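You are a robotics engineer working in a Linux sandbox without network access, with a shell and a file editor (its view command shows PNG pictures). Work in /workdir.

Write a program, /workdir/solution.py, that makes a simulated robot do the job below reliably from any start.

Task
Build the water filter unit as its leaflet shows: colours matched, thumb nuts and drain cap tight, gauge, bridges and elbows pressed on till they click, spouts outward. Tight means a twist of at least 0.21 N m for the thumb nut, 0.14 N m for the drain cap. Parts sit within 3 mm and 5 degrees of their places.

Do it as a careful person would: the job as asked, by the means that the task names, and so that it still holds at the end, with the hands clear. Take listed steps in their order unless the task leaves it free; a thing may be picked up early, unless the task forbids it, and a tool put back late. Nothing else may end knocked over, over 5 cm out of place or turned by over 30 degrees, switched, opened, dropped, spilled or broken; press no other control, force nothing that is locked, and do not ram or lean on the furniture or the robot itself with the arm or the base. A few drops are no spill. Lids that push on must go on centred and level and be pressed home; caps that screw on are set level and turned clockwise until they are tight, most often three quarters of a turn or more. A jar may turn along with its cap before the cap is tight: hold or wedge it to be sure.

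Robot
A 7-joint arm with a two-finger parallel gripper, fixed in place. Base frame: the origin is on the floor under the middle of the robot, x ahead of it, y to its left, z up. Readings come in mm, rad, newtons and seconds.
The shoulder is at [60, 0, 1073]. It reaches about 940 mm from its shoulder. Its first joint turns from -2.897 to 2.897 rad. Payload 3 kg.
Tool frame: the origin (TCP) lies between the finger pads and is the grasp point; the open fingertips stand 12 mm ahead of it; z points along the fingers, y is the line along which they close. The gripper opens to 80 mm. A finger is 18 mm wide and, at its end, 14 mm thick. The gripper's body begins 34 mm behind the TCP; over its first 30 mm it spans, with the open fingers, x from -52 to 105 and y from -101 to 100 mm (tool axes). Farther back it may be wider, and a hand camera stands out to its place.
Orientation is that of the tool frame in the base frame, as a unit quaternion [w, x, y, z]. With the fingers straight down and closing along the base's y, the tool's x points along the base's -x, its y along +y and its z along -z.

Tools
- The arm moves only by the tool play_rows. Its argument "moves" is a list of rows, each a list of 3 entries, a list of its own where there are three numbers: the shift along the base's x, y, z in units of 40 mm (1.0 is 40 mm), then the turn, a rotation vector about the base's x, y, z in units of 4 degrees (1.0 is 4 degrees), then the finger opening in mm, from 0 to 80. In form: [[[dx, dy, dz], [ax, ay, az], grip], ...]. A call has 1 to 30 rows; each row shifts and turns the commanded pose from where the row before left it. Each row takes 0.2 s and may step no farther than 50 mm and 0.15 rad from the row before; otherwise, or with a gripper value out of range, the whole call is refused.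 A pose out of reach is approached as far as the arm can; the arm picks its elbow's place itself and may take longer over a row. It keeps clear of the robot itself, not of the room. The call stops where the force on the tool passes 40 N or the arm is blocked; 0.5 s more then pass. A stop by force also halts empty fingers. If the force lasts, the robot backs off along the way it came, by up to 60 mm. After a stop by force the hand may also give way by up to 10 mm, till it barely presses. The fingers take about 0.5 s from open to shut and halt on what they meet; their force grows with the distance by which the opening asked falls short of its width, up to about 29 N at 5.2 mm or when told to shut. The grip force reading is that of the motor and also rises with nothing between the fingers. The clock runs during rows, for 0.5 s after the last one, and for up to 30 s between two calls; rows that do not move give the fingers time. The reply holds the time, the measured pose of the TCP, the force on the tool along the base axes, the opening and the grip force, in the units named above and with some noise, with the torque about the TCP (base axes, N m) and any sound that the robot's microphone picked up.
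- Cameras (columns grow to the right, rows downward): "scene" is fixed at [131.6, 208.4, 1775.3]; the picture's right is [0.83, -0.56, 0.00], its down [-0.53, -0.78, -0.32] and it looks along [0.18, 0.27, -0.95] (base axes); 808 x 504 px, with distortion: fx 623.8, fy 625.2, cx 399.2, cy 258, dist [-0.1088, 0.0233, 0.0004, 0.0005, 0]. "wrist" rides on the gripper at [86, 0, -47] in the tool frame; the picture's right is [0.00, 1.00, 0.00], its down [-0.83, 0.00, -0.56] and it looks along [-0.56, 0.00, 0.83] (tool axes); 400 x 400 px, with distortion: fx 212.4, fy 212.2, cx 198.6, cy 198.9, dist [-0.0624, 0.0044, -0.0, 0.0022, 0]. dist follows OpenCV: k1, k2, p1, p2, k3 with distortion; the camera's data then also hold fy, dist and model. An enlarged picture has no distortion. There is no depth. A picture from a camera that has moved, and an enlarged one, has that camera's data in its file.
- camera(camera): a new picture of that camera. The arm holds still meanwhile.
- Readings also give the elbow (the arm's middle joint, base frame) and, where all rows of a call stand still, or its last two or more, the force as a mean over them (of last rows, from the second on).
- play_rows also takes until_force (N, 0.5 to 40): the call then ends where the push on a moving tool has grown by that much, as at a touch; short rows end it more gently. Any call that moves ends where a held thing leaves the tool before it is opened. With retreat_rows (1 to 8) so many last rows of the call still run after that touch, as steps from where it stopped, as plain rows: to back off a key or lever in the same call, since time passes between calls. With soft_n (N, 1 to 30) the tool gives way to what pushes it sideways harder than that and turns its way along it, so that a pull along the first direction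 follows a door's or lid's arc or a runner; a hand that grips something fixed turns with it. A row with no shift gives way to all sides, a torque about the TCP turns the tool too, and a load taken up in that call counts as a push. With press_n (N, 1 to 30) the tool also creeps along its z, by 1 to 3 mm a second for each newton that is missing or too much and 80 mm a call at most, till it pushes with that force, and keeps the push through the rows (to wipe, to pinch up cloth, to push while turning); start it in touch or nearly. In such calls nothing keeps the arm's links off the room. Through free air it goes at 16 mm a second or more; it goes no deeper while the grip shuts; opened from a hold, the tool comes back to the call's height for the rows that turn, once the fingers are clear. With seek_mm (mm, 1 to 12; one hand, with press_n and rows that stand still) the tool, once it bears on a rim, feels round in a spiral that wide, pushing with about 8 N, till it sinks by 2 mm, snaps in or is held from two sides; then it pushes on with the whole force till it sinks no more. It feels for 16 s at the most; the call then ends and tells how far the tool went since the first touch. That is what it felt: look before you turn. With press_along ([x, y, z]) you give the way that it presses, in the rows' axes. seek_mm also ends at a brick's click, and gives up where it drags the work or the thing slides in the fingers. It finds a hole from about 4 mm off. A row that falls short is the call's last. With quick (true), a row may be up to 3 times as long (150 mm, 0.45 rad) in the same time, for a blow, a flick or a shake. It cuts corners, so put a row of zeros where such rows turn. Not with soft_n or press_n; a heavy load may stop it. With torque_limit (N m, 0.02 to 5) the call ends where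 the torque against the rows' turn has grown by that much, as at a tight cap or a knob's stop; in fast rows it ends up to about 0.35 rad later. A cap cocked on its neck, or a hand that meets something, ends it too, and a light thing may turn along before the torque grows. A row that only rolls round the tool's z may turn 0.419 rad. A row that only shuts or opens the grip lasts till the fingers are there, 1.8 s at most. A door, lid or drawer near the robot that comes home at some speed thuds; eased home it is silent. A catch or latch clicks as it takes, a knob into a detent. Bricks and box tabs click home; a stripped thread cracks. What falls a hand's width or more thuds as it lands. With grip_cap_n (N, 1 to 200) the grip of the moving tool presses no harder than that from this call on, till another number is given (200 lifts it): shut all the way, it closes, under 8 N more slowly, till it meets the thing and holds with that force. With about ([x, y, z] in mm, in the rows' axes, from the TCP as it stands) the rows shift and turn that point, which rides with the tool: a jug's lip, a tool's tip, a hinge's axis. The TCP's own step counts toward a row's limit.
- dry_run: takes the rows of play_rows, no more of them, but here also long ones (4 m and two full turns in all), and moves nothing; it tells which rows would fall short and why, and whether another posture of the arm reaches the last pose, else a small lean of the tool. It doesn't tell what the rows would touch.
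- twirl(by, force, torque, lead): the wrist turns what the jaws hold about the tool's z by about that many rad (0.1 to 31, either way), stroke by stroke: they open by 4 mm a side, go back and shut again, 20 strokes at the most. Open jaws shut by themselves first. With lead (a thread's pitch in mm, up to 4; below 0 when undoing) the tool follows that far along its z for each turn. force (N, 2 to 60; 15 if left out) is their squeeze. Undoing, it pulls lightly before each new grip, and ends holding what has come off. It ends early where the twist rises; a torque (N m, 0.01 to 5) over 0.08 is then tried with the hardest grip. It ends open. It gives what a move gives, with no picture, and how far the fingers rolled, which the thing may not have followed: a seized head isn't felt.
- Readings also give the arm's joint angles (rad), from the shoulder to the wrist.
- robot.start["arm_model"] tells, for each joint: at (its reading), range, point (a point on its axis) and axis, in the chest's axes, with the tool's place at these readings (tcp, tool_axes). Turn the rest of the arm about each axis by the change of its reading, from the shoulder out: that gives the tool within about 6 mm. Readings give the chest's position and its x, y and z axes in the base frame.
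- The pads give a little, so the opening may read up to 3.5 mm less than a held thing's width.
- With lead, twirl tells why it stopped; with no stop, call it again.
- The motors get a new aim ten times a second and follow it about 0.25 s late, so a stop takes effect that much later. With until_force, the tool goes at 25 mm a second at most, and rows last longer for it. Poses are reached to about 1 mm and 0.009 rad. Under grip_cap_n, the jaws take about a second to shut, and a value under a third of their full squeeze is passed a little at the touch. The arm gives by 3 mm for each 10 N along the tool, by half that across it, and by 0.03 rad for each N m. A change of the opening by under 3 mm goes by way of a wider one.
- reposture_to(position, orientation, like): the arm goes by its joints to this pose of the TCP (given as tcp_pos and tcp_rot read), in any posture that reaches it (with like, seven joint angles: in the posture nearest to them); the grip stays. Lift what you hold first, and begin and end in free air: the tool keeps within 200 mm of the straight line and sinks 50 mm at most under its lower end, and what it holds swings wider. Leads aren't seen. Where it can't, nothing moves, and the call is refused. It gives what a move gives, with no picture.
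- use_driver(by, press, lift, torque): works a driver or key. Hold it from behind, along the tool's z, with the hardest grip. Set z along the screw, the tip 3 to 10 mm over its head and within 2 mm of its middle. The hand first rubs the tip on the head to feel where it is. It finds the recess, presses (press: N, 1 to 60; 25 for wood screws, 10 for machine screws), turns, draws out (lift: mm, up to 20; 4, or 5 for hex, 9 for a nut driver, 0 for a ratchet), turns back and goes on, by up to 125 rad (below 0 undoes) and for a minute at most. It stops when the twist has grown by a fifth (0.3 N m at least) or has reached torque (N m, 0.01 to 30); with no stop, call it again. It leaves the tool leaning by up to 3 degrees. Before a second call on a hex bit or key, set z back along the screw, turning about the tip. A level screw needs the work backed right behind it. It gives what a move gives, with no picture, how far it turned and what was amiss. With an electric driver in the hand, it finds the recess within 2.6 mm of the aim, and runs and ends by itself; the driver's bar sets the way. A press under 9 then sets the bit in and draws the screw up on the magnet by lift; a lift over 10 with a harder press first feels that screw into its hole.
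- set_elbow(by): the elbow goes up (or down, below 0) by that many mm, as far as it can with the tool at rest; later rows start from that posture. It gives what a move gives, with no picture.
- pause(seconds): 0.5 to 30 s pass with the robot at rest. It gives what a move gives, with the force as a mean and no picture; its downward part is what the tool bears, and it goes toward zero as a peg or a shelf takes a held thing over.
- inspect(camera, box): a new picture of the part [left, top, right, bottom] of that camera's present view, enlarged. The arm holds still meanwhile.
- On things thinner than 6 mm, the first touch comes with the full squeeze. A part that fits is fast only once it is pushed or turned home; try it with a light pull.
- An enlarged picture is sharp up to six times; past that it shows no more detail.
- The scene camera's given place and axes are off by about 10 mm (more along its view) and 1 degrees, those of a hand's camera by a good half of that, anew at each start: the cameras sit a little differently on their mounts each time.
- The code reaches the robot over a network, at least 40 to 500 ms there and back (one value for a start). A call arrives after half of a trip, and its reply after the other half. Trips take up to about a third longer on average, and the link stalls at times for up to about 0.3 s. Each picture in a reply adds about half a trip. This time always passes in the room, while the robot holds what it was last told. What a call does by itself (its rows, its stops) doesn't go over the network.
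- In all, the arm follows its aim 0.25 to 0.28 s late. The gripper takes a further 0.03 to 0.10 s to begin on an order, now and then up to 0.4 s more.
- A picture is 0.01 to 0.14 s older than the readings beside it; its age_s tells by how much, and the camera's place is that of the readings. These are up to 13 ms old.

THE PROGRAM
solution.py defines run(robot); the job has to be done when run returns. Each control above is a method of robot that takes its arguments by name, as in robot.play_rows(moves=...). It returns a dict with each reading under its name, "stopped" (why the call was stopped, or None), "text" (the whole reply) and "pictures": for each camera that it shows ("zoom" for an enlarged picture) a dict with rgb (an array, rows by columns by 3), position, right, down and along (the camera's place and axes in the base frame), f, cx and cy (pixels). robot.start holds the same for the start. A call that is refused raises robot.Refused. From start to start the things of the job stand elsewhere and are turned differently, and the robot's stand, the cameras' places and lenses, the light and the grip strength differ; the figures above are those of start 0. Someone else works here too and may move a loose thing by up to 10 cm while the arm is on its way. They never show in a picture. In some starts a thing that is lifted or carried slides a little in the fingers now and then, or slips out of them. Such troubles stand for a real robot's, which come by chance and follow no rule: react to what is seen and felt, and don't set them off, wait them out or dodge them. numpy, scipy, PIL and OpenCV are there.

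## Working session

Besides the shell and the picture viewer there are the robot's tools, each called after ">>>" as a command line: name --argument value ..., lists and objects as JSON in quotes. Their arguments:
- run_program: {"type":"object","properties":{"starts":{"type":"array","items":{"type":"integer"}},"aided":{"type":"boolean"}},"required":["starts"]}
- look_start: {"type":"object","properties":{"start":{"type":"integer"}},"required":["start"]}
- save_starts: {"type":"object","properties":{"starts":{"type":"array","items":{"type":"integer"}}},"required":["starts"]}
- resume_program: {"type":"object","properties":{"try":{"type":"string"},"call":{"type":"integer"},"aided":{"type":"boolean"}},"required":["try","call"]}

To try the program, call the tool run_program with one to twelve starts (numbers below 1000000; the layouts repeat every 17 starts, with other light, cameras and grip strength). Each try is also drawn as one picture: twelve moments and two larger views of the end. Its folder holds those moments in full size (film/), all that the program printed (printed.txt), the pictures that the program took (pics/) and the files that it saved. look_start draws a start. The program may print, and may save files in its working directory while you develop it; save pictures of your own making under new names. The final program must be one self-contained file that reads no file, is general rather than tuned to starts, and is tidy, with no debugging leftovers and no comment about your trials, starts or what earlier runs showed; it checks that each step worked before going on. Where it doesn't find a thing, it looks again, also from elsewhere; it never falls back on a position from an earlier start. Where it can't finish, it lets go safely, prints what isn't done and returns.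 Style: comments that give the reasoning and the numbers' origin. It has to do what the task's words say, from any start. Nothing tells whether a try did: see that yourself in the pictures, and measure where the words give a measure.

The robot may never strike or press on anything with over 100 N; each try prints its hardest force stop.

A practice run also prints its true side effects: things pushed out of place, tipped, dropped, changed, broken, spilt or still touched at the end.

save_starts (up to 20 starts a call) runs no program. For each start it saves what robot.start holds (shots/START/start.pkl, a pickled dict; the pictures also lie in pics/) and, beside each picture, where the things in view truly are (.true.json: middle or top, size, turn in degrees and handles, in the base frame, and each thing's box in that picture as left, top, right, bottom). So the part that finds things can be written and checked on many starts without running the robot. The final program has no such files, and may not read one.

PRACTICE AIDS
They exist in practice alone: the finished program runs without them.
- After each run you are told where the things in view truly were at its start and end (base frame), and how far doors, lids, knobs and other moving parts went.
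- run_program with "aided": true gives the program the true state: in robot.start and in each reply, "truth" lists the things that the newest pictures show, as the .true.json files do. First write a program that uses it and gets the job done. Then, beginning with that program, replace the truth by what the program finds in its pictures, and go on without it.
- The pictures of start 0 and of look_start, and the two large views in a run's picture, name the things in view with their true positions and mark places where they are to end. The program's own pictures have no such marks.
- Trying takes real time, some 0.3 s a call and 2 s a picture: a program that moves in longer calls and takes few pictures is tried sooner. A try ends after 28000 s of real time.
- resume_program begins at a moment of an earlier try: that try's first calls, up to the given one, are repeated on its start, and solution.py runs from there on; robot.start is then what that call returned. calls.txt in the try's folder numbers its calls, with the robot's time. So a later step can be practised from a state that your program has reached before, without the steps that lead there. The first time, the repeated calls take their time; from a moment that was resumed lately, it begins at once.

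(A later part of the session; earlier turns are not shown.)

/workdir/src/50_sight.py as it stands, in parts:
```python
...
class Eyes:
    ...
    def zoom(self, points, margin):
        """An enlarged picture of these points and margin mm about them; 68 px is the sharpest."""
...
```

>>> run_program --starts '[68,69,70,71,72,73,74,75,76]'

```text
start 68: the program ran to its end; ended at 2063 s after 1209 calls; force stops 0; side effects: none; picture: runs/038_start68/film.png
truly, at the start (base frame, mm): filter base middle [412.0, 435.0, 841.0], turned -48.0 degrees; sediment cartridge middle [754.0, 416.0, 814.0], turned 11.0 degrees; carbon cartridge middle [222.0, 319.0, 814.0], turned 159.0 degrees; membrane cartridge middle [605.0, 299.0, 814.0], turned -23.0 degrees; mineral cartridge middle [146.0, 598.0, 814.0], turned 109.0 degrees; seal ring middle [351.0, 679.0, 744.0], turned -45.0 degrees; seal ring middle [272.0, 599.0, 744.0], turned 171.0 degrees; seal ring middle [392.0, 654.0, 744.0], turned 47.0 degrees; seal ring middle [54.0, 622.0, 744.0], turned -137.0 degrees; filter head middle [302.0, 382.0, 757.0], turned -46.0 degrees; pressure gauge middle [440.0, 163.0, 754.0], turned 30.0 degrees; drain cap middle [429.0, 90.0, 749.0], turned -68.0 degrees; thumb nut middle [565.0, 447.0, 748.0], turned 112.0 degrees; thumb nut middle [513.0, 199.0, 748.0], turned -30.0 degrees; bridge pipe middle [91.0, 452.0, 755.0], turned -54.0 degrees; bridge pipe middle [532.0, 514.0, 755.0], turned 162.0 degrees
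truly, at the end (base frame, mm): filter base middle [412.0, 435.0, 841.0], turned -48.0 degrees; sediment cartridge middle [373.0, 514.0, 840.0], turned 158.0 degrees; carbon cartridge middle [411.0, 473.0, 840.0], turned -124.0 degrees; membrane cartridge middle [448.0, 430.0, 840.0], turned -26.0 degrees; mineral cartridge middle [485.0, 390.0, 840.0], turned 177.0 degrees; filter head middle [429.0, 451.0, 921.0], turned -48.0 degrees; pressure gauge middle [348.0, 456.0, 780.0], turned 136.0 degrees; drain cap middle [426.0, 370.0, 775.0], turned -173.0 degrees; thumb nut middle [524.0, 346.0, 934.0], turned -165.0 degrees; thumb nut middle [335.0, 557.0, 934.0], turned -129.0 degrees; bridge pipe middle [429.0, 451.0, 942.0], turned -48.0 degrees; bridge pipe middle [467.0, 410.0, 942.0], turned 132.0 degrees; bridge pipe middle [391.0, 493.0, 942.0], turned 132.0 degrees; inlet elbow middle [360.0, 528.0, 942.0], turned -48.0 degrees; outlet elbow middle [498.0, 375.0, 942.0], turned -48.0 degrees; filter leaflet middle [612.0, 661.0, 873.0], turned -41.0 degrees
Setback: stopped on the way up
Done: the filter unit is built.

start 69: the program ran to its end; ended at 1989 s after 1180 calls; force stops 0; side effects: none; picture: runs/038_start69/film.png
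truly, at the start (base frame, mm): filter base middle [487.0, 340.0, 841.0], turned -46.0 degrees; sediment cartridge middle [654.0, 361.0, 814.0], turned 166.0 degrees; carbon cartridge middle [419.0, 713.0, 814.0], turned -45.0 degrees; membrane cartridge middle [583.0, 425.0, 814.0], turned -174.0 degrees; mineral cartridge middle [307.0, 593.0, 814.0], turned 147.0 degrees; seal ring middle [195.0, 346.0, 744.0], turned 145.0 degrees; seal ring middle [447.0, 541.0, 744.0], turned 146.0 degrees; seal ring middle [365.0, 525.0, 744.0], turned -149.0 degrees; seal ring middle [304.0, 466.0, 744.0], turned -107.0 degrees; filter head middle [355.0, 316.0, 757.0], turned -44.0 degrees; pressure gauge middle [627.0, 175.0, 754.0], turned -151.0 degrees; drain cap middle [467.0, 98.0, 749.0], turned 155.0 degrees; thumb nut middle [723.0, 321.0, 748.0], turned -99.0 degrees; thumb nut middle [814.0, 337.0, 748.0], turned 77.0 degrees; bridge pipe middle [176.0, 418.0, 755.0], turned 151.0 degrees; bridge pipe middle [256.0, 301.0, 755.0], turned 56.0 degrees
truly, at the end (base frame, mm): filter base middle [486.0, 340.0, 841.0], turned -46.0 degrees; sediment cartridge middle [445.0, 417.0, 840.0], turned 115.0 degrees; carbon cartridge middle [483.0, 377.0, 840.0], turned 124.0 degrees; membrane cartridge middle [523.0, 337.0, 840.0], turned 85.0 degrees; mineral cartridge middle [562.0, 296.0, 840.0], turned -134.0 degrees; filter head middle [502.0, 357.0, 921.0], turned -46.0 degrees; pressure gauge middle [422.0, 359.0, 780.0], turned -31.0 degrees; drain cap middle [503.0, 275.0, 775.0], turned -153.0 degrees; thumb nut middle [602.0, 255.0, 934.0], turned -46.0 degrees; thumb nut middle [404.0, 458.0, 934.0], turned 54.0 degrees; bridge pipe middle [463.0,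 397.0, 942.0], turned 134.0 degrees; bridge pipe middle [502.0, 357.0, 942.0], turned 135.0 degrees; bridge pipe middle [541.0, 317.0, 942.0], turned 134.0 degrees; inlet elbow middle [430.0, 431.0, 942.0], turned -46.0 degrees; outlet elbow middle [574.0, 283.0, 942.0], turned -46.0 degrees; filter leaflet middle [675.0, 602.0, 873.0], turned -46.0 degrees
Setback: the bridge isn't where it was
Setback: something was in the way
Done: the filter unit is built.

start 70: the program ran to its end; ended at 1888 s after 1210 calls; force stops 0; side effects: none; picture: runs/038_start70/film.png
truly, at the start (base frame, mm): filter base middle [567.0, 268.0, 841.0], turned -45.0 degrees; sediment cartridge middle [700.0, 306.0, 814.0], turned -45.0 degrees; carbon cartridge middle [380.0, 425.0, 814.0], turned 30.0 degrees; membrane cartridge middle [803.0, 148.0, 814.0], turned 140.0 degrees; mineral cartridge middle [480.0, 491.0, 814.0], turned -175.0 degrees; seal ring middle [266.0, 274.0, 744.0], turned -171.0 degrees; seal ring middle [517.0, 21.0, 744.0], turned -68.0 degrees; seal ring middle [320.0, 342.0, 744.0], turned -146.0 degrees; seal ring middle [244.0, 377.0, 744.0], turned 80.0 degrees; filter head middle [520.0, 155.0, 757.0], turned -45.0 degrees; pressure gauge middle [895.0, 273.0, 754.0], turned -167.0 degrees; drain cap middle [642.0, 336.0, 749.0], turned -138.0 degrees; thumb nut middle [704.0, 127.0, 748.0], turned -50.0 degrees; thumb nut middle [821.0, 218.0, 748.0], turned -60.0 degrees; bridge pipe middle [338.0, 264.0, 755.0], turned -89.0 degrees; bridge pipe middle [500.0, 83.0, 755.0], turned 49.0 degrees
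truly, at the end (base frame, mm): filter base middle [568.0, 268.0, 841.0], turned -45.0 degrees; sediment cartridge middle [526.0, 345.0, 840.0], turned 179.0 degrees; carbon cartridge middle [566.0, 305.0, 840.0], turned 25.0 degrees; membrane cartridge middle [605.0, 265.0, 840.0], turned -125.0 degrees; mineral cartridge middle [644.0, 225.0, 840.0], turned -115.0 degrees; filter head middle [585.0, 285.0, 921.0], turned -45.0 degrees; pressure gauge middle [503.0, 286.0, 780.0], turned -166.0 degrees; drain cap middle [585.0, 204.0, 775.0], turned -154.0 degrees; thumb nut middle [485.0, 386.0, 934.0], turned -121.0 degrees; thumb nut middle [685.0, 184.0, 934.0], turned -6.0 degrees; bridge pipe middle [585.0, 285.0, 942.0], turned -45.0 degrees; bridge pipe middle [624.0, 245.0, 942.0], turned 135.0 degrees; bridge pipe middle [545.0, 325.0, 942.0], turned 135.0 degrees; inlet elbow middle [512.0, 358.0, 942.0], turned -46.0 degrees; outlet elbow middle [657.0, 211.0, 942.0], turned -46.0 degrees; filter leaflet middle [709.0, 516.0, 873.0], turned -40.0 degrees
Setback: stopped on the way up
Done: the filter unit is built.

start 71: the program ran to its end; ended at 1892 s after 1012 calls; force stops 0; side effects: none; picture: runs/038_start71/film.png
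truly, at the start (base frame, mm): filter base middle [534.0, 435.0, 841.0], turned -45.0 degrees; sediment cartridge middle [659.0, 522.0, 814.0], turned 2.0 degrees; carbon cartridge middle [221.0, 541.0, 814.0], turned -139.0 degrees; membrane cartridge middle [709.0, 450.0, 814.0], turned -90.0 degrees; mineral cartridge middle [454.0, 684.0, 814.0], turned -164.0 degrees; seal ring middle [371.0, 676.0, 744.0], turned 131.0 degrees; seal ring middle [379.0, 612.0, 744.0], turned -179.0 degrees; seal ring middle [340.0, 481.0, 744.0], turned -99.0 degrees; seal ring middle [325.0, 585.0, 744.0], turned -96.0 degrees; filter head middle [509.0, 301.0, 757.0], turned -43.0 degrees; pressure gauge middle [773.0, 373.0, 754.0], turned 47.0 degrees; drain cap middle [716.0, 284.0, 749.0], turned -137.0 degrees; thumb nut middle [794.0, 315.0, 748.0], turned 33.0 degrees; thumb nut middle [536.0, 151.0, 748.0], turned 77.0 degrees; bridge pipe middle [297.0, 386.0, 755.0], turned -176.0 degrees; bridge pipe middle [439.0, 259.0, 755.0], turned -113.0 degrees
truly, at the end (base frame, mm): filter base middle [534.0, 434.0, 841.0], turned -45.0 degrees; sediment cartridge middle [492.0, 511.0, 840.0], turned 177.0 degrees; carbon cartridge middle [531.0, 471.0, 840.0], turned -68.0 degrees; membrane cartridge middle [571.0, 432.0, 840.0], turned 175.0 degrees; mineral cartridge middle [610.0, 393.0, 840.0], turned -58.0 degrees; filter head middle [550.0, 451.0, 921.0], turned -45.0 degrees; pressure gauge middle [470.0, 452.0, 780.0], turned -29.0 degrees; drain cap middle [552.0, 370.0, 775.0], turned -118.0 degrees; thumb nut middle [651.0, 351.0, 934.0], turned -165.0 degrees; thumb nut middle [450.0, 552.0, 934.0], turned 150.0 degrees; bridge pipe middle [511.0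, 491.0, 942.0], turned -45.0 degrees; bridge pipe middle [550.0, 451.0, 942.0], turned -45.0 degrees; bridge pipe middle [590.0, 412.0, 942.0], turned -45.0 degrees; inlet elbow middle [478.0, 524.0, 942.0], turned -46.0 degrees; outlet elbow middle [624.0, 378.0, 942.0], turned -44.0 degrees; filter leaflet middle [777.0, 628.0, 873.0], turned -42.0 degrees
Done: the filter unit is built.

start 72: the program ran to its end; ended at 1873 s after 1087 calls; force stops 0; side effects: none; picture: runs/038_start72/film.png
truly, at the start (base frame, mm): filter base middle [549.0, 335.0, 841.0], turned -44.0 degrees; sediment cartridge middle [775.0, 238.0, 814.0], turned -143.0 degrees; carbon cartridge middle [200.0, 452.0, 814.0], turned -13.0 degrees; membrane cartridge middle [657.0, 154.0, 814.0], turned 32.0 degrees; mineral cartridge middle [700.0, 379.0, 814.0], turned 44.0 degrees; seal ring middle [412.0, 491.0, 744.0], turned -107.0 degrees; seal ring middle [308.0, 570.0, 744.0], turned 64.0 degrees; seal ring middle [334.0, 253.0, 744.0], turned 39.0 degrees; seal ring middle [368.0, 444.0, 744.0], turned -19.0 degrees; filter head middle [458.0, 233.0, 757.0], turned -43.0 degrees; pressure gauge middle [760.0, 165.0, 754.0], turned -44.0 degrees; drain cap middle [389.0, 206.0, 749.0], turned 153.0 degrees; thumb nut middle [507.0, 67.0, 748.0], turned -81.0 degrees; thumb nut middle [852.0, 227.0, 748.0], turned 100.0 degrees; bridge pipe middle [578.0, 488.0, 755.0], turned 21.0 degrees; bridge pipe middle [471.0, 120.0, 755.0], turned 125.0 degrees
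truly, at the end (base frame, mm): filter base middle [549.0, 335.0, 841.0], turned -44.0 degrees; sediment cartridge middle [506.0, 412.0, 840.0], turned 128.0 degrees; carbon cartridge middle [546.0, 372.0, 840.0], turned -77.0 degrees; membrane cartridge middle [586.0, 333.0, 840.0], turned -38.0 degrees; mineral cartridge middle [627.0, 294.0, 840.0], turned 140.0 degrees; filter head middle [566.0, 353.0, 921.0], turned -45.0 degrees; pressure gauge middle [485.0, 352.0, 780.0], turned -24.0 degrees; drain cap middle [568.0, 271.0, 775.0], turned 142.0 degrees; thumb nut middle [667.0, 253.0, 934.0], turned 148.0 degrees; thumb nut middle [465.0, 452.0, 934.0], turned -106.0 degrees; bridge pipe middle [606.0, 313.0, 942.0], turned -45.0 degrees; bridge pipe middle [566.0, 353.0, 942.0], turned -44.0 degrees; bridge pipe middle [526.0, 392.0, 942.0], turned -44.0 degrees; inlet elbow middle [492.0, 425.0, 942.0], turned -45.0 degrees; outlet elbow middle [639.0, 280.0, 942.0], turned -44.0 degrees
Done: the filter unit is built.

start 73: the program ran to its end; ended at 2030 s after 1318 calls; force stops 0; side effects: none; picture: runs/038_start73/film.png
truly, at the start (base frame, mm): filter base middle [268.0, 627.0, 841.0], turned 4.0 degrees; sediment cartridge middle [521.0, 747.0, 814.0], turned 6.0 degrees; carbon cartridge middle [38.0, 647.0, 814.0], turned 4.0 degrees; membrane cartridge middle [530.0, 685.0, 814.0], turned 0.0 degrees; mineral cartridge middle [11.0, 796.0, 814.0], turned -10.0 degrees; seal ring middle [59.0, 709.0, 744.0], turned -41.0 degrees; seal ring middle [-62.0, 583.0, 744.0], turned 138.0 degrees; seal ring middle [248.0, 443.0, 744.0], turned 59.0 degrees; seal ring middle [14.0, 553.0, 744.0], turned -149.0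 degrees; filter head middle [246.0, 518.0, 757.0], turned 0.0 degrees; pressure gauge middle [485.0, 514.0, 754.0], turned 16.0 degrees; drain cap middle [537.0, 458.0, 749.0], turned 171.0 degrees; thumb nut middle [320.0, 763.0, 748.0], turned 174.0 degrees; thumb nut middle [421.0, 739.0, 748.0], turned -2.0 degrees; bridge pipe middle [68.0, 449.0, 755.0], turned 89.0 degrees; bridge pipe middle [243.0, 765.0, 755.0], turned 178.0 degrees
truly, at the end (base frame, mm): filter base middle [268.0, 628.0, 841.0], turned 4.0 degrees; sediment cartridge middle [183.0, 648.0, 840.0], turned -41.0 degrees; carbon cartridge middle [239.0, 651.0, 840.0], turned -55.0 degrees; membrane cartridge middle [295.0, 654.0, 840.0], turned 43.0 degrees; mineral cartridge middle [350.0, 658.0, 840.0], turned -91.0 degrees; filter head middle [267.0, 652.0, 921.0], turned 3.0 degrees; pressure gauge middle [212.0, 591.0, 780.0], turned 40.0 degrees; drain cap middle [328.0, 599.0, 775.0], turned 9.0 degrees; thumb nut middle [408.0, 661.0, 934.0], turned 25.0 degrees; thumb nut middle [125.0, 643.0, 934.0], turned -59.0 degrees; bridge pipe middle [211.0, 649.0, 942.0], turned -177.0 degrees; bridge pipe middle [267.0, 652.0, 942.0], turned -177.0 degrees; bridge pipe middle [323.0, 655.0, 942.0], turned -177.0 degrees; inlet elbow middle [164.0, 646.0, 942.0], turned 3.0 degrees
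Setback: the bridge isn't where it was
Setback: the thumb nut slipped out
Setback: stopped on the way
Done: the filter unit is built.

start 74: the program ran to its end; ended at 1864 s after 1067 calls; force stops 0; side effects: none; picture: runs/038_start74/film.png
truly, at the start (base frame, mm): filter base middle [322.0, 435.0, 841.0], turned -45.0 degrees; sediment cartridge middle [452.0, 503.0, 814.0], turned -144.0 degrees; carbon cartridge middle [178.0, 624.0, 814.0], turned 90.0 degrees; membrane cartridge middle [545.0, 378.0, 814.0], turned -46.0 degrees; mineral cartridge middle [218.0, 704.0, 814.0], turned 147.0 degrees; seal ring middle [342.0, 608.0, 744.0], turned 50.0 degrees; seal ring middle [375.0, 568.0, 744.0], turned 50.0 degrees; seal ring middle [5.0, 451.0, 744.0], turned 50.0 degrees; seal ring middle [52.0, 666.0, 744.0], turned 164.0 degrees; filter head middle [240.0, 354.0, 757.0], turned -45.0 degrees; pressure gauge middle [247.0, 211.0, 754.0], turned 139.0 degrees; drain cap middle [405.0, 173.0, 749.0], turned -35.0 degrees; thumb nut middle [679.0, 447.0, 748.0], turned -158.0 degrees; thumb nut middle [515.0, 266.0, 748.0], turned -125.0 degrees; bridge pipe middle [109.0, 534.0, 755.0], turned 67.0 degrees; bridge pipe middle [150.0, 287.0, 755.0], turned 93.0 degrees
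truly, at the end (base frame, mm): filter base middle [321.0, 435.0, 841.0], turned -45.0 degrees; sediment cartridge middle [278.0, 512.0, 840.0], turned 166.0 degrees; carbon cartridge middle [318.0, 472.0, 840.0], turned 25.0 degrees; membrane cartridge middle [357.0, 433.0, 840.0], turned 9.0 degrees; mineral cartridge middle [396.0, 393.0, 840.0], turned -68.0 degrees; filter head middle [337.0, 452.0, 921.0], turned -45.0 degrees; pressure gauge middle [257.0, 452.0, 780.0], turned -166.0 degrees; drain cap middle [339.0, 371.0, 775.0], turned -175.0 degrees; thumb nut middle [438.0, 352.0, 934.0], turned -60.0 degrees; thumb nut middle [237.0, 552.0, 934.0], turned 133.0 degrees; bridge pipe middle [297.0, 492.0, 942.0], turned 135.0 degrees; bridge pipe middle [337.0, 452.0, 942.0], turned 135.0 degrees; bridge pipe middle [377.0, 413.0, 942.0], turned 135.0 degrees; inlet elbow middle [264.0, 525.0, 942.0], turned -45.0 degrees; outlet elbow middle [410.0, 379.0, 942.0], turned -45.0 degrees; filter leaflet middle [506.0, 674.0, 873.0], turned -50.0 degrees
Done: the filter unit is built.

start 75: the program ran to its end; ended at 3438 s after 2042 calls; force stops 0; side effects: none; picture: runs/038_start75/film.png
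truly, at the start (base frame, mm): filter base middle [374.0, 450.0, 841.0], turned -45.0 degrees; sediment cartridge middle [654.0, 338.0, 814.0], turned -34.0 degrees; carbon cartridge middle [435.0, 554.0, 814.0], turned 162.0 degrees; membrane cartridge middle [737.0, 419.0, 814.0], turned -110.0 degrees; mineral cartridge middle [309.0, 728.0, 814.0], turned 31.0 degrees; seal ring middle [270.0, 274.0, 744.0], turned 17.0 degrees; seal ring middle [131.0, 578.0, 744.0], turned 79.0 degrees; seal ring middle [364.0, 636.0, 744.0], turned 126.0 degrees; seal ring middle [196.0, 470.0, 744.0], turned -28.0 degrees; filter head middle [332.0, 297.0, 757.0], turned -46.0 degrees; pressure gauge middle [515.0, 246.0, 754.0], turned 18.0 degrees; drain cap middle [331.0, 211.0, 749.0], turned 69.0 degrees; thumb nut middle [525.0, 461.0, 748.0], turned 103.0 degrees; thumb nut middle [589.0, 415.0, 748.0], turned -25.0 degrees; bridge pipe middle [19.0, 565.0, 755.0], turned 53.0 degrees; bridge pipe middle [145.0, 433.0, 755.0], turned 161.0 degrees
truly, at the end (base frame, mm): filter base middle [374.0, 450.0, 841.0], turned -45.0 degrees; sediment cartridge middle [331.0, 526.0, 840.0], turned -48.0 degrees; carbon cartridge middle [371.0, 487.0, 840.0], turned 153.0 degrees; membrane cartridge middle [411.0, 447.0, 840.0], turned -105.0 degrees; mineral cartridge middle [451.0, 408.0, 840.0], turned 86.0 degrees; filter head middle [391.0, 468.0, 921.0], turned -44.0 degrees; pressure gauge middle [310.0, 467.0, 780.0], turned 53.0 degrees; drain cap middle [392.0, 386.0, 775.0], turned 24.0 degrees; thumb nut middle [492.0, 367.0, 934.0], turned 113.0 degrees; thumb nut middle [290.0, 567.0, 934.0], turned -4.0 degrees; bridge pipe middle [351.0, 507.0, 942.0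], turned 136.0 degrees; bridge pipe middle [431.0, 428.0, 942.0], turned 135.0 degrees; bridge pipe middle [391.0, 468.0, 942.0], turned 136.0 degrees; inlet elbow middle [317.0, 540.0, 942.0], turned -45.0 degrees; outlet elbow middle [464.0, 395.0, 942.0], turned -44.0 degrees; filter leaflet middle [582.0, 625.0, 873.0], turned -45.0 degrees
Setback: stopped on the way
Setback: stopped on the way up
Setback: stopped on the way
Setback: stopped on the way
Done: the filter unit is built.

start 76: the program ran to its end; ended at 2277 s after 1217 calls; force stops 0; side effects: none; picture: runs/038_start76/film.png
truly, at the start (base frame, mm): filter base middle [274.0, 582.0, 841.0], turned 0.0 degrees; sediment cartridge middle [458.0, 747.0, 814.0], turned 13.0 degrees; carbon cartridge middle [37.0, 441.0, 814.0], turned -121.0 degrees; membrane cartridge middle [513.0, 643.0, 814.0], turned 88.0 degrees; mineral cartridge middle [20.0, 641.0, 814.0], turned 140.0 degrees; seal ring middle [129.0, 408.0, 744.0], turned 24.0 degrees; seal ring middle [251.0, 715.0, 744.0], turned -162.0 degrees; seal ring middle [-59.0, 502.0, 744.0], turned 152.0 degrees; seal ring middle [68.0, 372.0, 744.0], turned 172.0 degrees; filter head middle [326.0, 467.0, 757.0], turned 3.0 degrees; pressure gauge middle [468.0, 380.0, 754.0], turned 84.0 degrees; drain cap middle [529.0, 746.0, 749.0], turned 2.0 degrees; thumb nut middle [420.0, 680.0, 748.0], turned -15.0 degrees; thumb nut middle [542.0, 572.0, 748.0], turned -2.0 degrees; bridge pipe middle [78.0, 534.0, 755.0], turned 99.0 degrees; bridge pipe middle [126.0, 473.0, 755.0], turned -76.0 degrees
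truly, at the end (base frame, mm): filter base middle [275.0, 584.0, 841.0], turned 0.0 degrees; sediment cartridge middle [191.0, 609.0, 840.0], turned 163.0 degrees; carbon cartridge middle [247.0, 609.0, 840.0], turned 119.0 degrees; membrane cartridge middle [303.0, 609.0, 840.0], turned 87.0 degrees; mineral cartridge middle [359.0, 609.0, 840.0], turned 180.0 degrees; filter head middle [275.0, 609.0, 921.0], turned 0.0 degrees; pressure gauge middle [217.0, 552.0, 780.0], turned 94.0 degrees; drain cap middle [333.0, 551.0, 775.0], turned -173.0 degrees; thumb nut middle [417.0, 608.0, 934.0], turned 172.0 degrees; thumb nut middle [133.0, 609.0, 934.0], turned -141.0 degrees; bridge pipe middle [331.0, 609.0, 942.0], turned 0.0 degrees; bridge pipe middle [219.0, 609.0, 942.0], turned 0.0 degrees; bridge pipe middle [275.0, 609.0, 942.0], turned 180.0 degrees; inlet elbow middle [172.0, 609.0, 942.0], turned 1.0 degrees; outlet elbow middle [378.0, 609.0, 942.0], turned 0.0 degrees; filter leaflet middle [323.0, 895.0, 873.0], turned -3.0 degrees
Done: the filter unit is built.
```

View /workdir/runs/038_start73/film.png

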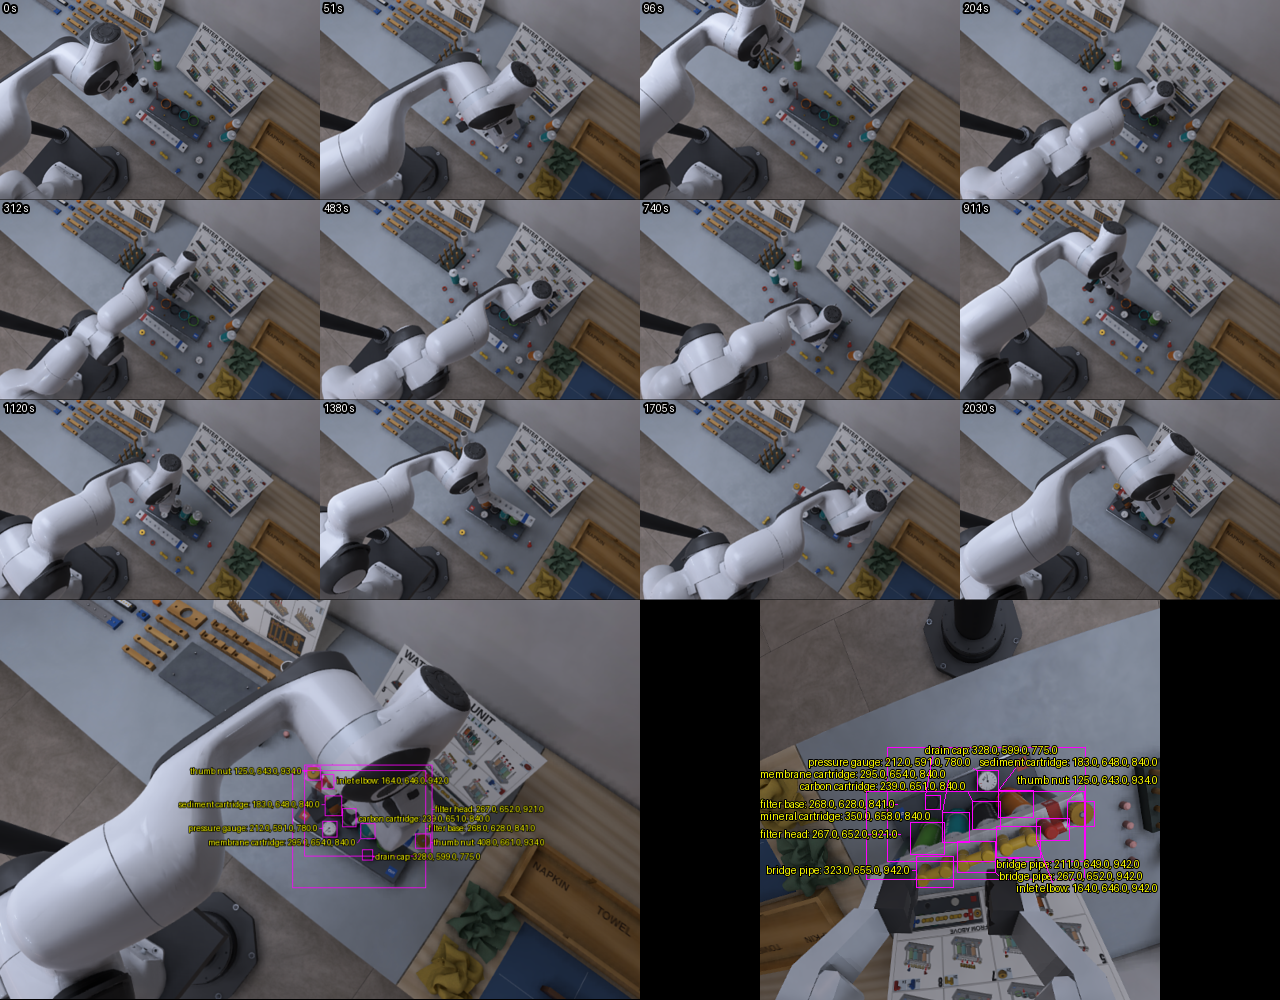

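View /workdir/runs/038_start75/film.png

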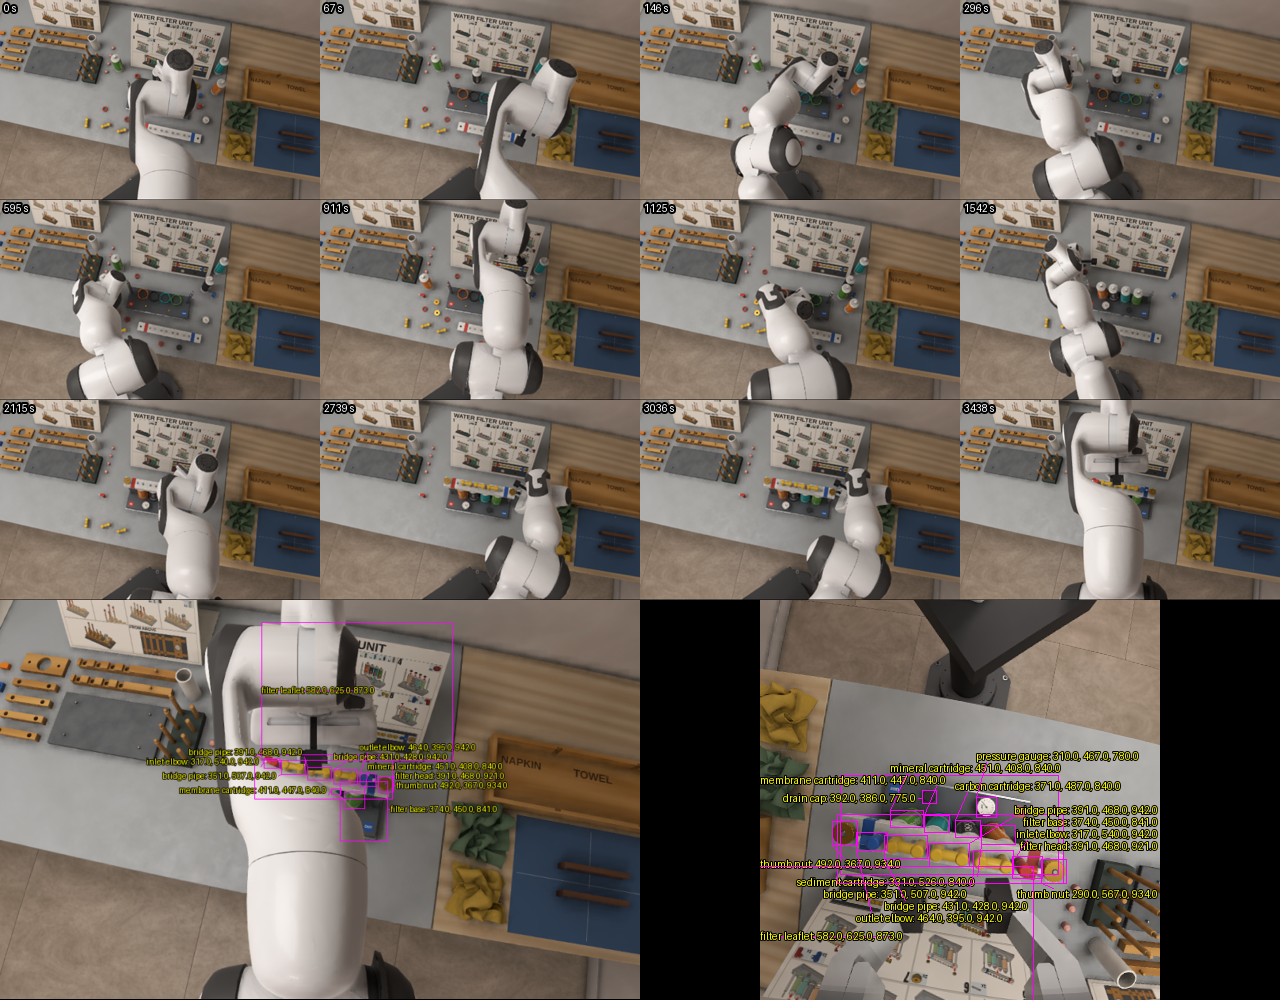

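```bash
cd /workdir; ls runs/038_start73/film; ls runs/038_start73/pics | sort -n | tail -8; head -5 runs/038_start75/calls.txt; grep -n -i "stop" runs/038_start75/calls.txt | head; grep -n "stopped on the way\|something was in the way" solution.py
```

```text
00_0s.png
01_51s.png
02_96s.png
03_204s.png
04_312s.png
05_483s.png
06_740s.png
07_911s.png
08_1120s.png
09_1380s.png
10_1705s.png
11_2030s.png
1380_wrist.json
1380_wrist.png
1381_zoom.json
1381_zoom.png
1382_zoom.json
1382_zoom.png
1383_wrist.json
1383_wrist.png
1 1.2 s play_rows
2 3.3 s reposture_to
3 4.4 s pause
4 4.5 s camera
5 6.5 s reposture_to
1475:            raise Setback("stopped on the way up")
1480:            raise Setback("stopped on the way")
2327:            raise Setback("something was in the way")
```

```bash
cd /workdir; export OMP_NUM_THREADS=1; cat dev/lib.py | head -30; python3 - <<'E'
import cv2,glob,numpy as np
fs=sorted(glob.glob('runs/038_start73/pics/*.png'),key=lambda f:int(f.split('/')[-1].split('_')[0]))[-12:]
ims=[]
for f in fs:
    im=cv2.resize(cv2.imread(f),(400,400)); cv2.putText(im,f.split('/')[-1],(2,14),0,.5,(0,255,255),1); ims.append(im)
cv2.imwrite('/tmp/last73.png',np.vstack([np.hstack(ims[i:i+4]) for i in (0,4,8)]))
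E
sed -n 1455,1490p solution.py; sed -n 2310,2335p solution.py
```

```text
import glob, pickle, re, json, sys
from scipy.ndimage import gaussian_filter1d
for f in sorted(glob.glob('/workdir/src/*.py')): exec(compile(open(f).read(),f,'exec'))
np.set_printoptions(precision=2,suppress=True,linewidth=170)
def draw(view,solids,paints=None,k=1,tag=''):
    im=cv2.resize(view.rgb[...,::-1],None,fx=k,fy=k,interpolation=cv2.INTER_CUBIC)
    paints=paints or list({s.colour for s in solids if s.colour})
    try:
        P,N,C=outline(view,solids,paints)
        for u in view.project(P): cv2.circle(im,tuple(int(round(((a+.5)*k-.5)*16)) for a in u),14,(255,0,255),-1,cv2.LINE_AA,4)
    except ValueError: pass
    cv2.putText(im,tag,(3,12),0,.45,(0,255,255),1)
    return im
def tile(ims,cols,out='/workdir/dev/t.png',size=None):
    if size: ims=[cv2.resize(i,None,fx=size/max(i.shape[:2]),fy=size/max(i.shape[:2]),interpolation=cv2.INTER_AREA) for i in ims]
    h=max(i.shape[0] for i in ims); w=max(i.shape[1] for i in ims)
    rows=-(-len(ims)//cols); W=np.zeros((rows*h,cols*w,3),np.uint8)
    for i,im in enumerate(ims): W[i//cols*h:i//cols*h+im.shape[0],i%cols*w:i%cols*w+im.shape[1]]=im
    cv2.imwrite(out,W)
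def load(run,pat,fix=None):
    out=[]
    for e in pickle.load(open(glob.glob(f'/workdir/runs/{run}*/log.pkl')[0],'rb')):
        if re.search(pat,e['tag']):
            v=View(e['pic'],fix); v.tag=e['tag']; v.state=e.get('state'); out.append(v)
    return out
def shape_fit(views,make,x0,reaches=(2,1.2,.8,.5),paints=None,prior=3.0,label=''):
    """make(x)->placed solids; gradient edges where the paint isn't a known one."""
    x0=np.array(x0,float); x=x0.copy()
    for reach in reaches:
        S=make(x); M=[]
                # These steps move the hand by about 15 mm.
                legs = [self.balls(in_steps(a, b, [.017, .023, .03, .023, .03, .03, .04]), self.arm.width, load)
                        for a, b in ends]
                lowest = (legs[1][..., 2] - legs[1][..., 3]).min() - self.bench.level
                if lowest > OVERHEAD - 20 and self.room(np.vstack(legs), columns, 20).min() > margin:
                    # Short legs stay near the straight line, so the robot doesn't pick a way of its own.
                    return np.vstack([up[0]] + [in_steps(a, b, [0.8] * 6 + [3])[1:] for a, b in ends])
        raise Setback("no clear way there")

    def travel(self, tool, q, over=0, load=NO_LOAD):
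        """Goes over a pose that has the posture q, by that much or as high as the arm gets there.

        load holds balls for a thing in the hand.
        """
        arm, postures = self.arm, self.route(tool, q, over, load)
        way = self.chain.poses(postures)
        # The model is some mm off, so the last pose is put right over the true one.
        rise, top = way[0].p[2] - arm.pose.p[2], way[-1].p[2] - tool.p[2]
        way[-1] = tool.raised(top)
        if rise > 4 and not arm.rise(rise):
            raise Setback("stopped on the way up")
        # As it rises, the arm may swing its elbow otherwise than foreseen; the way is then planned anew.
        if rise > 20 and np.abs(arm.q - postures[0]).max() > 0.3:
            return self.travel(tool, q, over, load)
        if not (all(map(arm.go, way[1:], postures[1:])) and (top < over + 4 or arm.follow([tool.raised(over)]))):
            raise Setback("stopped on the way")

    def visit(self, goals):
        """Goes to the first of these poses that has room; False if none has."""
        q, cost = self.rate(goals, self.arm.grip, self.bench.columns())
        for i in np.flatnonzero(cost < 0.5)[:1]:
            self.travel(goals[i], q[i])
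            return True
        return False


    def holds(self):
        """Whether the fingers are shut on something; a ring's 7.8 mm may read as 4.3."""
        return self.arm.grip == 0 and self.arm.width > 3

    def check_holds(self):
        if not self.holds():
            raise Setback(f"the {self.held.kind.name} slipped out")

    def come_over(self, tool, q, height):
        """Comes to a pose that much higher than the tool's, or to one over all loose parts."""
        lowest = np.min(self.load[:, :3] @ tool.R[2], initial=-FINGERTIP)
        self.pilot.travel(tool, q, max(height, self.bench.level + OVERHEAD - tool.p[2] - lowest), self.load)

    def lower(self, goal, *settling):
        """Goes down to the goal, feeling for anything in the way."""
        over = Pose((*goal.p[:2], self.arm.pose.p[2]), goal.R)
        if not (self.arm.follow([over, goal.raised(2)], 15, until_force=3.5) and self.arm.settle(goal, *settling)):
            raise Setback("something was in the way")

    def approach(self, thing, reach):
        """Brings the tool to the planned pose, which follows the part if a close look finds it a little off."""
        arm, hold = self.arm, thing.pose.inv() @ reach.tool
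        # The fingers spread only where the plan has room for that.
        arm.fingers(min(arm.grip, reach.opening))
        self.come_over(reach.tool, reach.q, 50)
        arm.fingers(reach.opening)
```

View /tmp/last73.png

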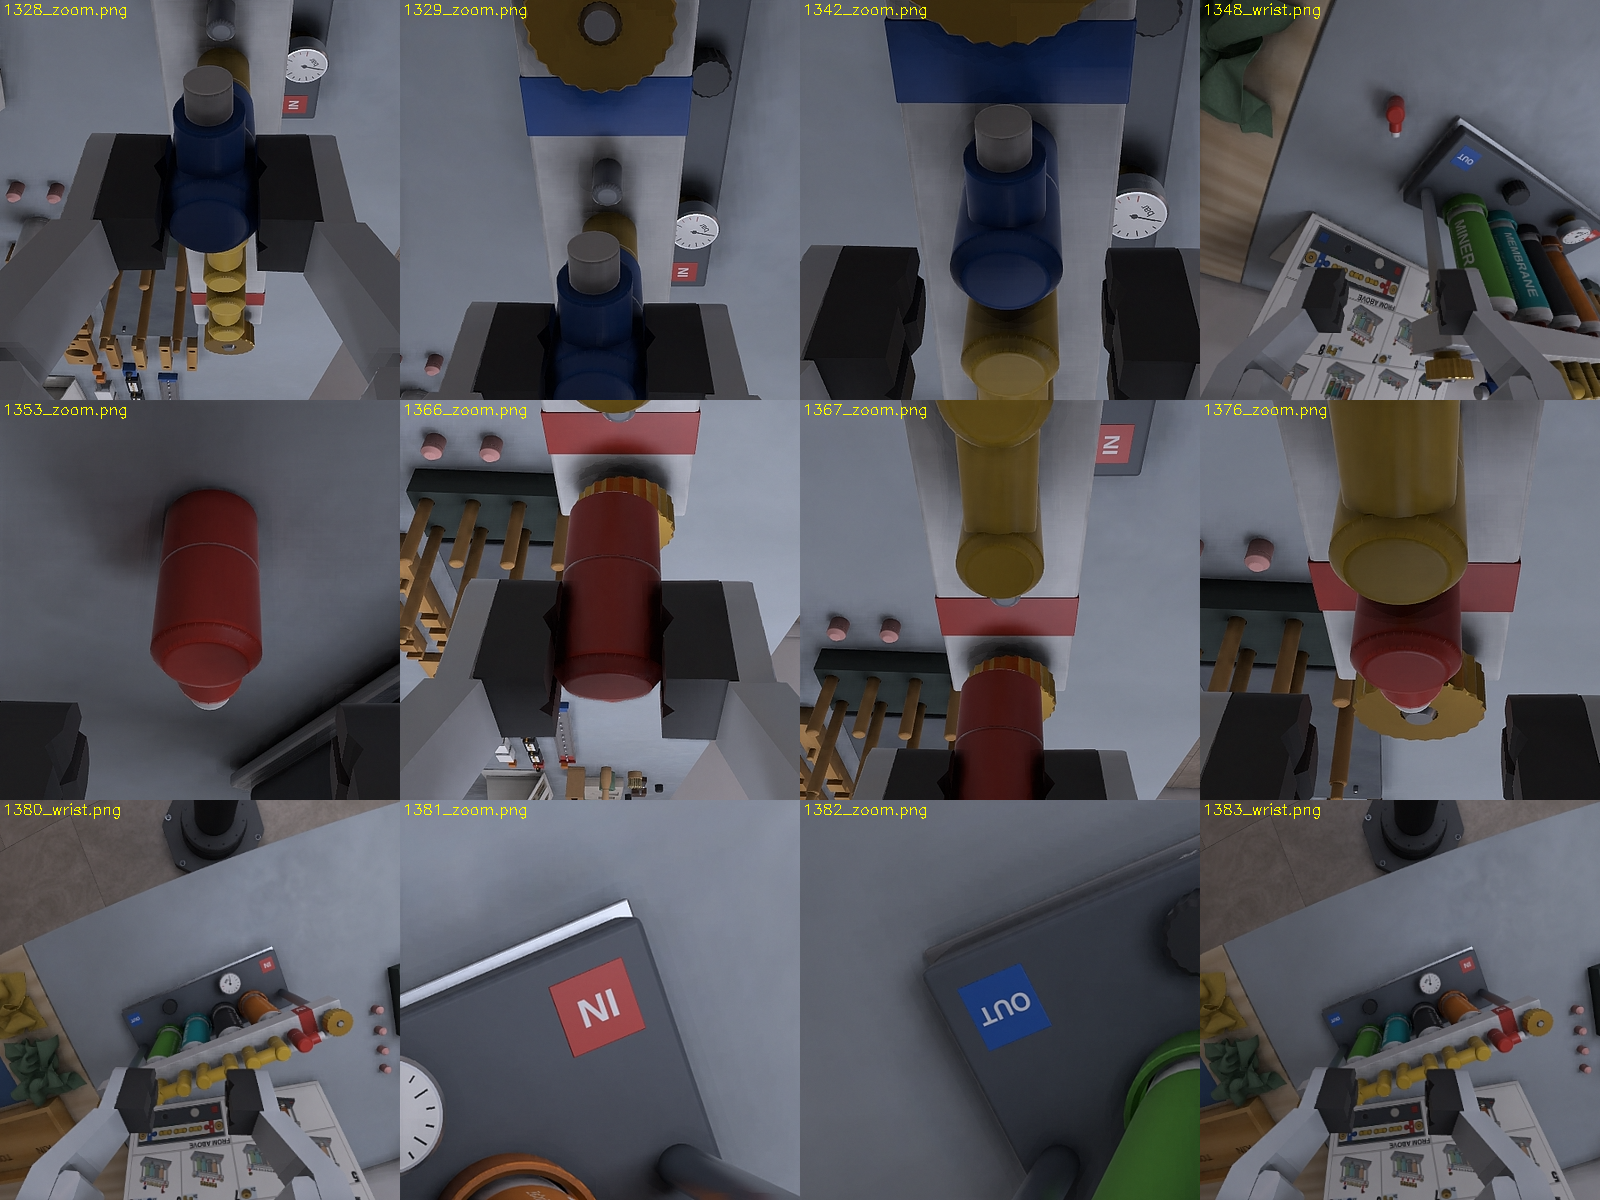

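```bash
cd /workdir; export OMP_NUM_THREADS=1; for s in 68 69 70 71 73 75; do echo $s $(ls runs/038_start$s/pics/*zoom.png | wc -l) $(ls runs/038_start$s/pics/*wrist.png | wc -l) $(ls runs/038_start$s/pics/*scene.png | wc -l); done
cat > /tmp/tz.py <<'E'
import cv2,glob,numpy as np,sys
s=sys.argv[1]
fs=sorted(glob.glob(f'/workdir/runs/038_start{s}/pics/*zoom.png'),key=lambda f:int(f.split('/')[-1].split('_')[0]))
ims=[]
for f in fs:
    im=cv2.resize(cv2.imread(f),(100,100),interpolation=cv2.INTER_AREA); cv2.putText(im,f.split('/')[-1].split('_')[0],(2,11),0,.4,(0,255,255),1); ims.append(im)
c=18
while len(ims)%c: ims.append(np.zeros((100,100,3),np.uint8))
cv2.imwrite(f'/tmp/z{s}.png',np.vstack([np.hstack(ims[i:i+c]) for i in range(0,len(ims),c)]))
E
for s in 68 69 70 73 75; do python3 /tmp/tz.py $s; done
```

```text
68 106 74 1
69 116 82 1
70 113 80 1
71 94 62 1
73 124 99 1
75 206 174 1
```

View /tmp/z75.png

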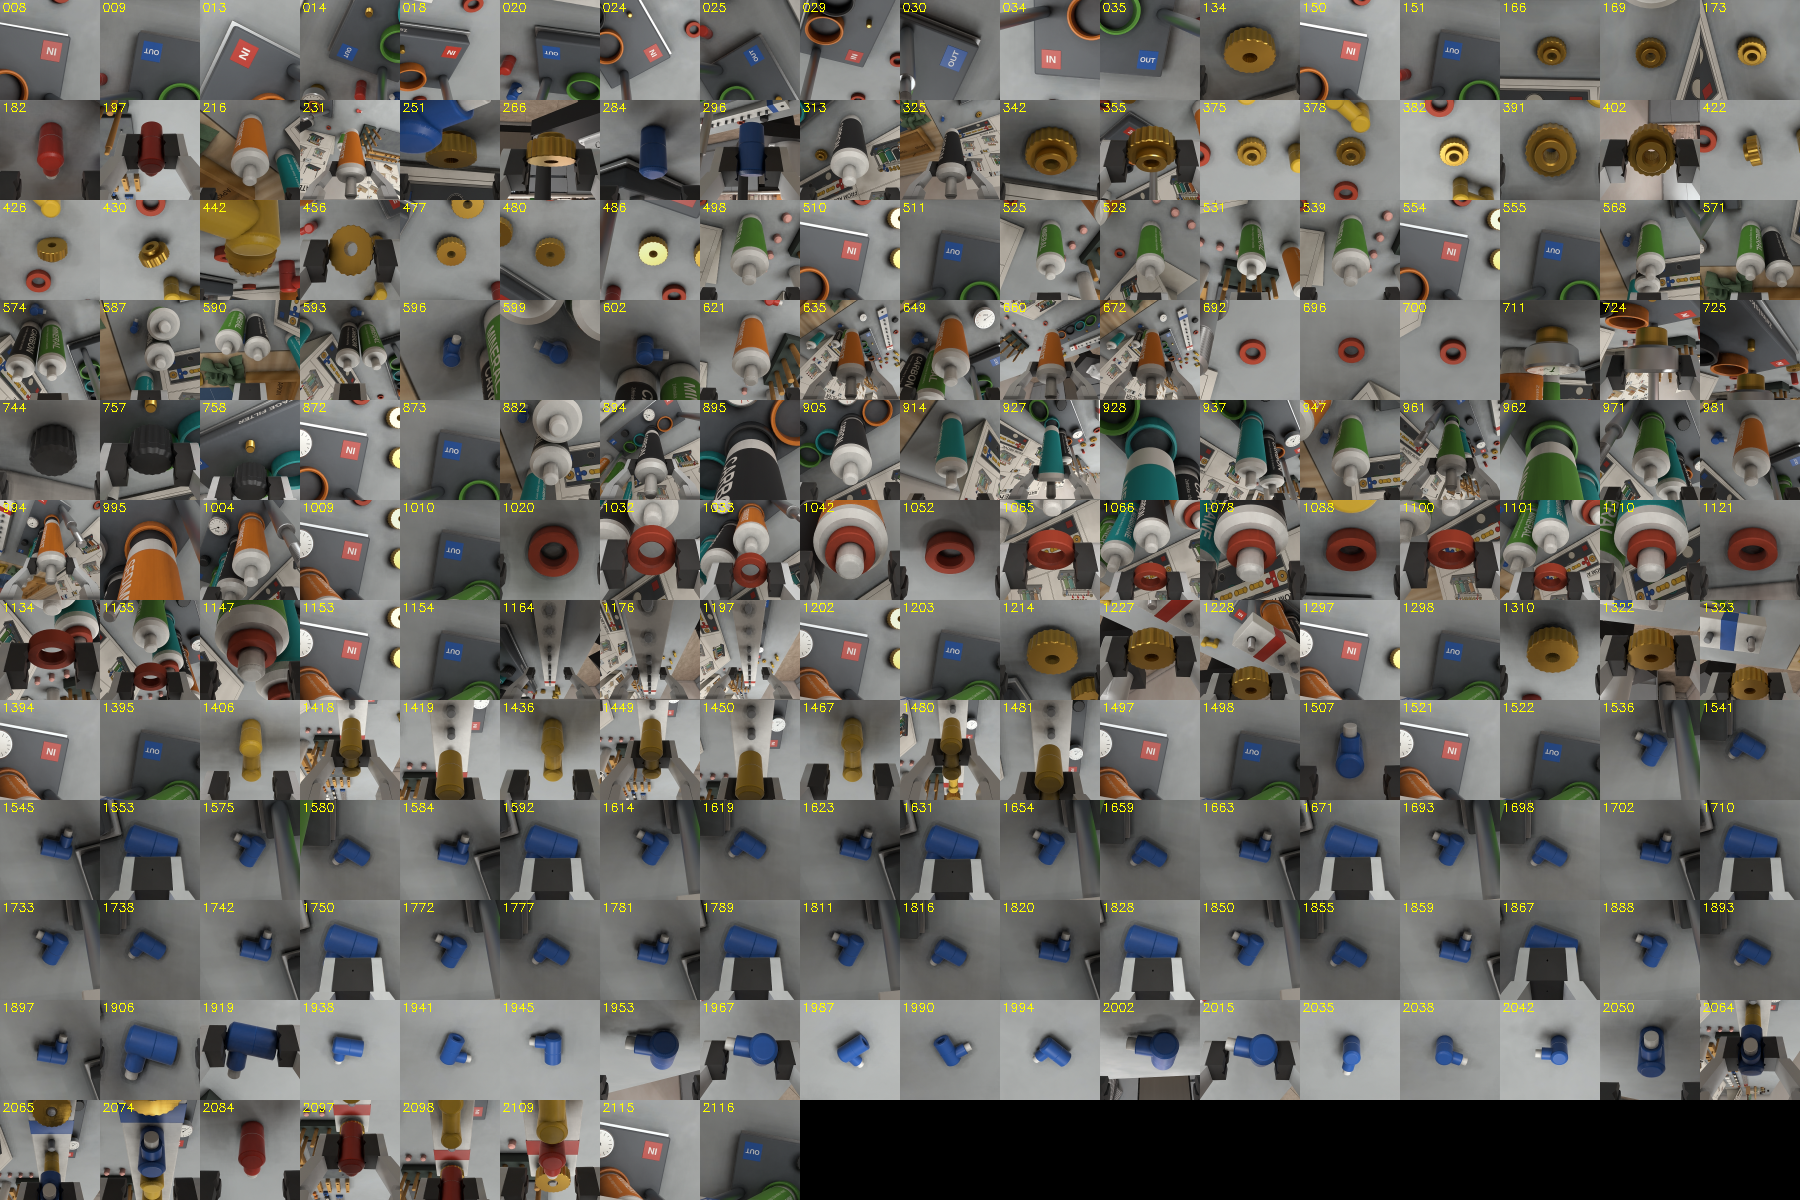

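```bash
cd /workdir; grep -n "drag" solution.py; sed -n '/def drag/,/^    def [a-ce-z]/p' solution.py | head -120; sed -n 1480,1540p runs/038_start75/calls.txt
```

```text
1699:def drag_starts(thing, along):
1951:            elif pusher == "drag":
1952:                starts = [(drag_starts(thing, along), None)]
1971:        pushers = ["tips", "rake", "drag"] if self.rakes() and thing.kind is not HEAD else ["tips", "drag"]
def drag_starts(thing, along):
    """The same for the shut fingertips on top of the thing, to draw it along by their friction."""
    for yaw, lean, ahead in grid(np.arange(0, 360, 30) * DEG, np.array([0, -20, 20, -40, 40, -50]) * DEG, [0, 7]):
        R = hand_axes(heading(along) + yaw, lean)
        p = thing.middle + ahead * along - R @ [9 * np.sign(-R[2, 0].round(3)), 0, FINGERTIP]
        yield Pose((*p[:2], thing.top + sole(lean)), R), 0.6 * lean ** 2 + 0.03 * ahead


class Planner:
    """Decides which part is moved next, and finds grips with room at both ends of its way."""

    def __init__(self, pilot):
        self.pilot, self.bench = pilot, pilot.bench
        self.checked, self.known, self.detours = set(), {}, 0
        self.reserved = []  # pairs of a thing that is being freed and balls for the room that this needs

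    def balls(self, reach):
1480 2443.3 s reposture_to
1481 2444.4 s pause
1482 2444.5 s inspect
1483 2445.6 s play_rows
1484 2446.4 s reposture_to
1485 2447.5 s pause
1486 2449.7 s play_rows
1487 2455.9 s play_rows
1488 2457.0 s play_rows
1489 2458.0 s play_rows
1490 2459.5 s play_rows
1491 2460.9 s reposture_to
1492 2462.4 s reposture_to
1493 2463.5 s pause
1494 2463.6 s camera
1495 2466.2 s reposture_to
1496 2467.4 s pause
1497 2467.5 s camera
1498 2472.0 s reposture_to
1499 2473.1 s pause
1500 2473.2 s camera
1501 2479.0 s reposture_to
1502 2480.1 s pause
1503 2480.2 s inspect
1504 2481.2 s play_rows
1505 2484.1 s reposture_to
1506 2484.9 s play_rows
1507 2486.0 s pause
1508 2486.1 s inspect
1509 2489.1 s reposture_to
1510 2492.2 s reposture_to
1511 2493.3 s pause
1512 2493.5 s inspect
1513 2503.3 s reposture_to
1514 2505.8 s reposture_to
1515 2506.9 s pause
1516 2507.0 s camera
1517 2513.8 s play_rows
1518 2514.6 s reposture_to
1519 2515.7 s pause
1520 2515.8 s inspect
1521 2516.9 s play_rows
1522 2518.0 s reposture_to
1523 2519.1 s pause
1524 2521.3 s play_rows
1525 2527.5 s play_rows
1526 2528.5 s play_rows
1527 2529.6 s play_rows
1528 2531.1 s play_rows
1529 2532.6 s reposture_to
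1530 2534.0 s reposture_to
1531 2535.2 s pause
1532 2535.3 s camera
1533 2538.0 s reposture_to
1534 2539.1 s pause
1535 2539.2 s camera
1536 2543.6 s reposture_to
1537 2544.7 s pause
1538 2544.8 s camera
1539 2551.9 s reposture_to
1540 2552.8 s play_rows
```

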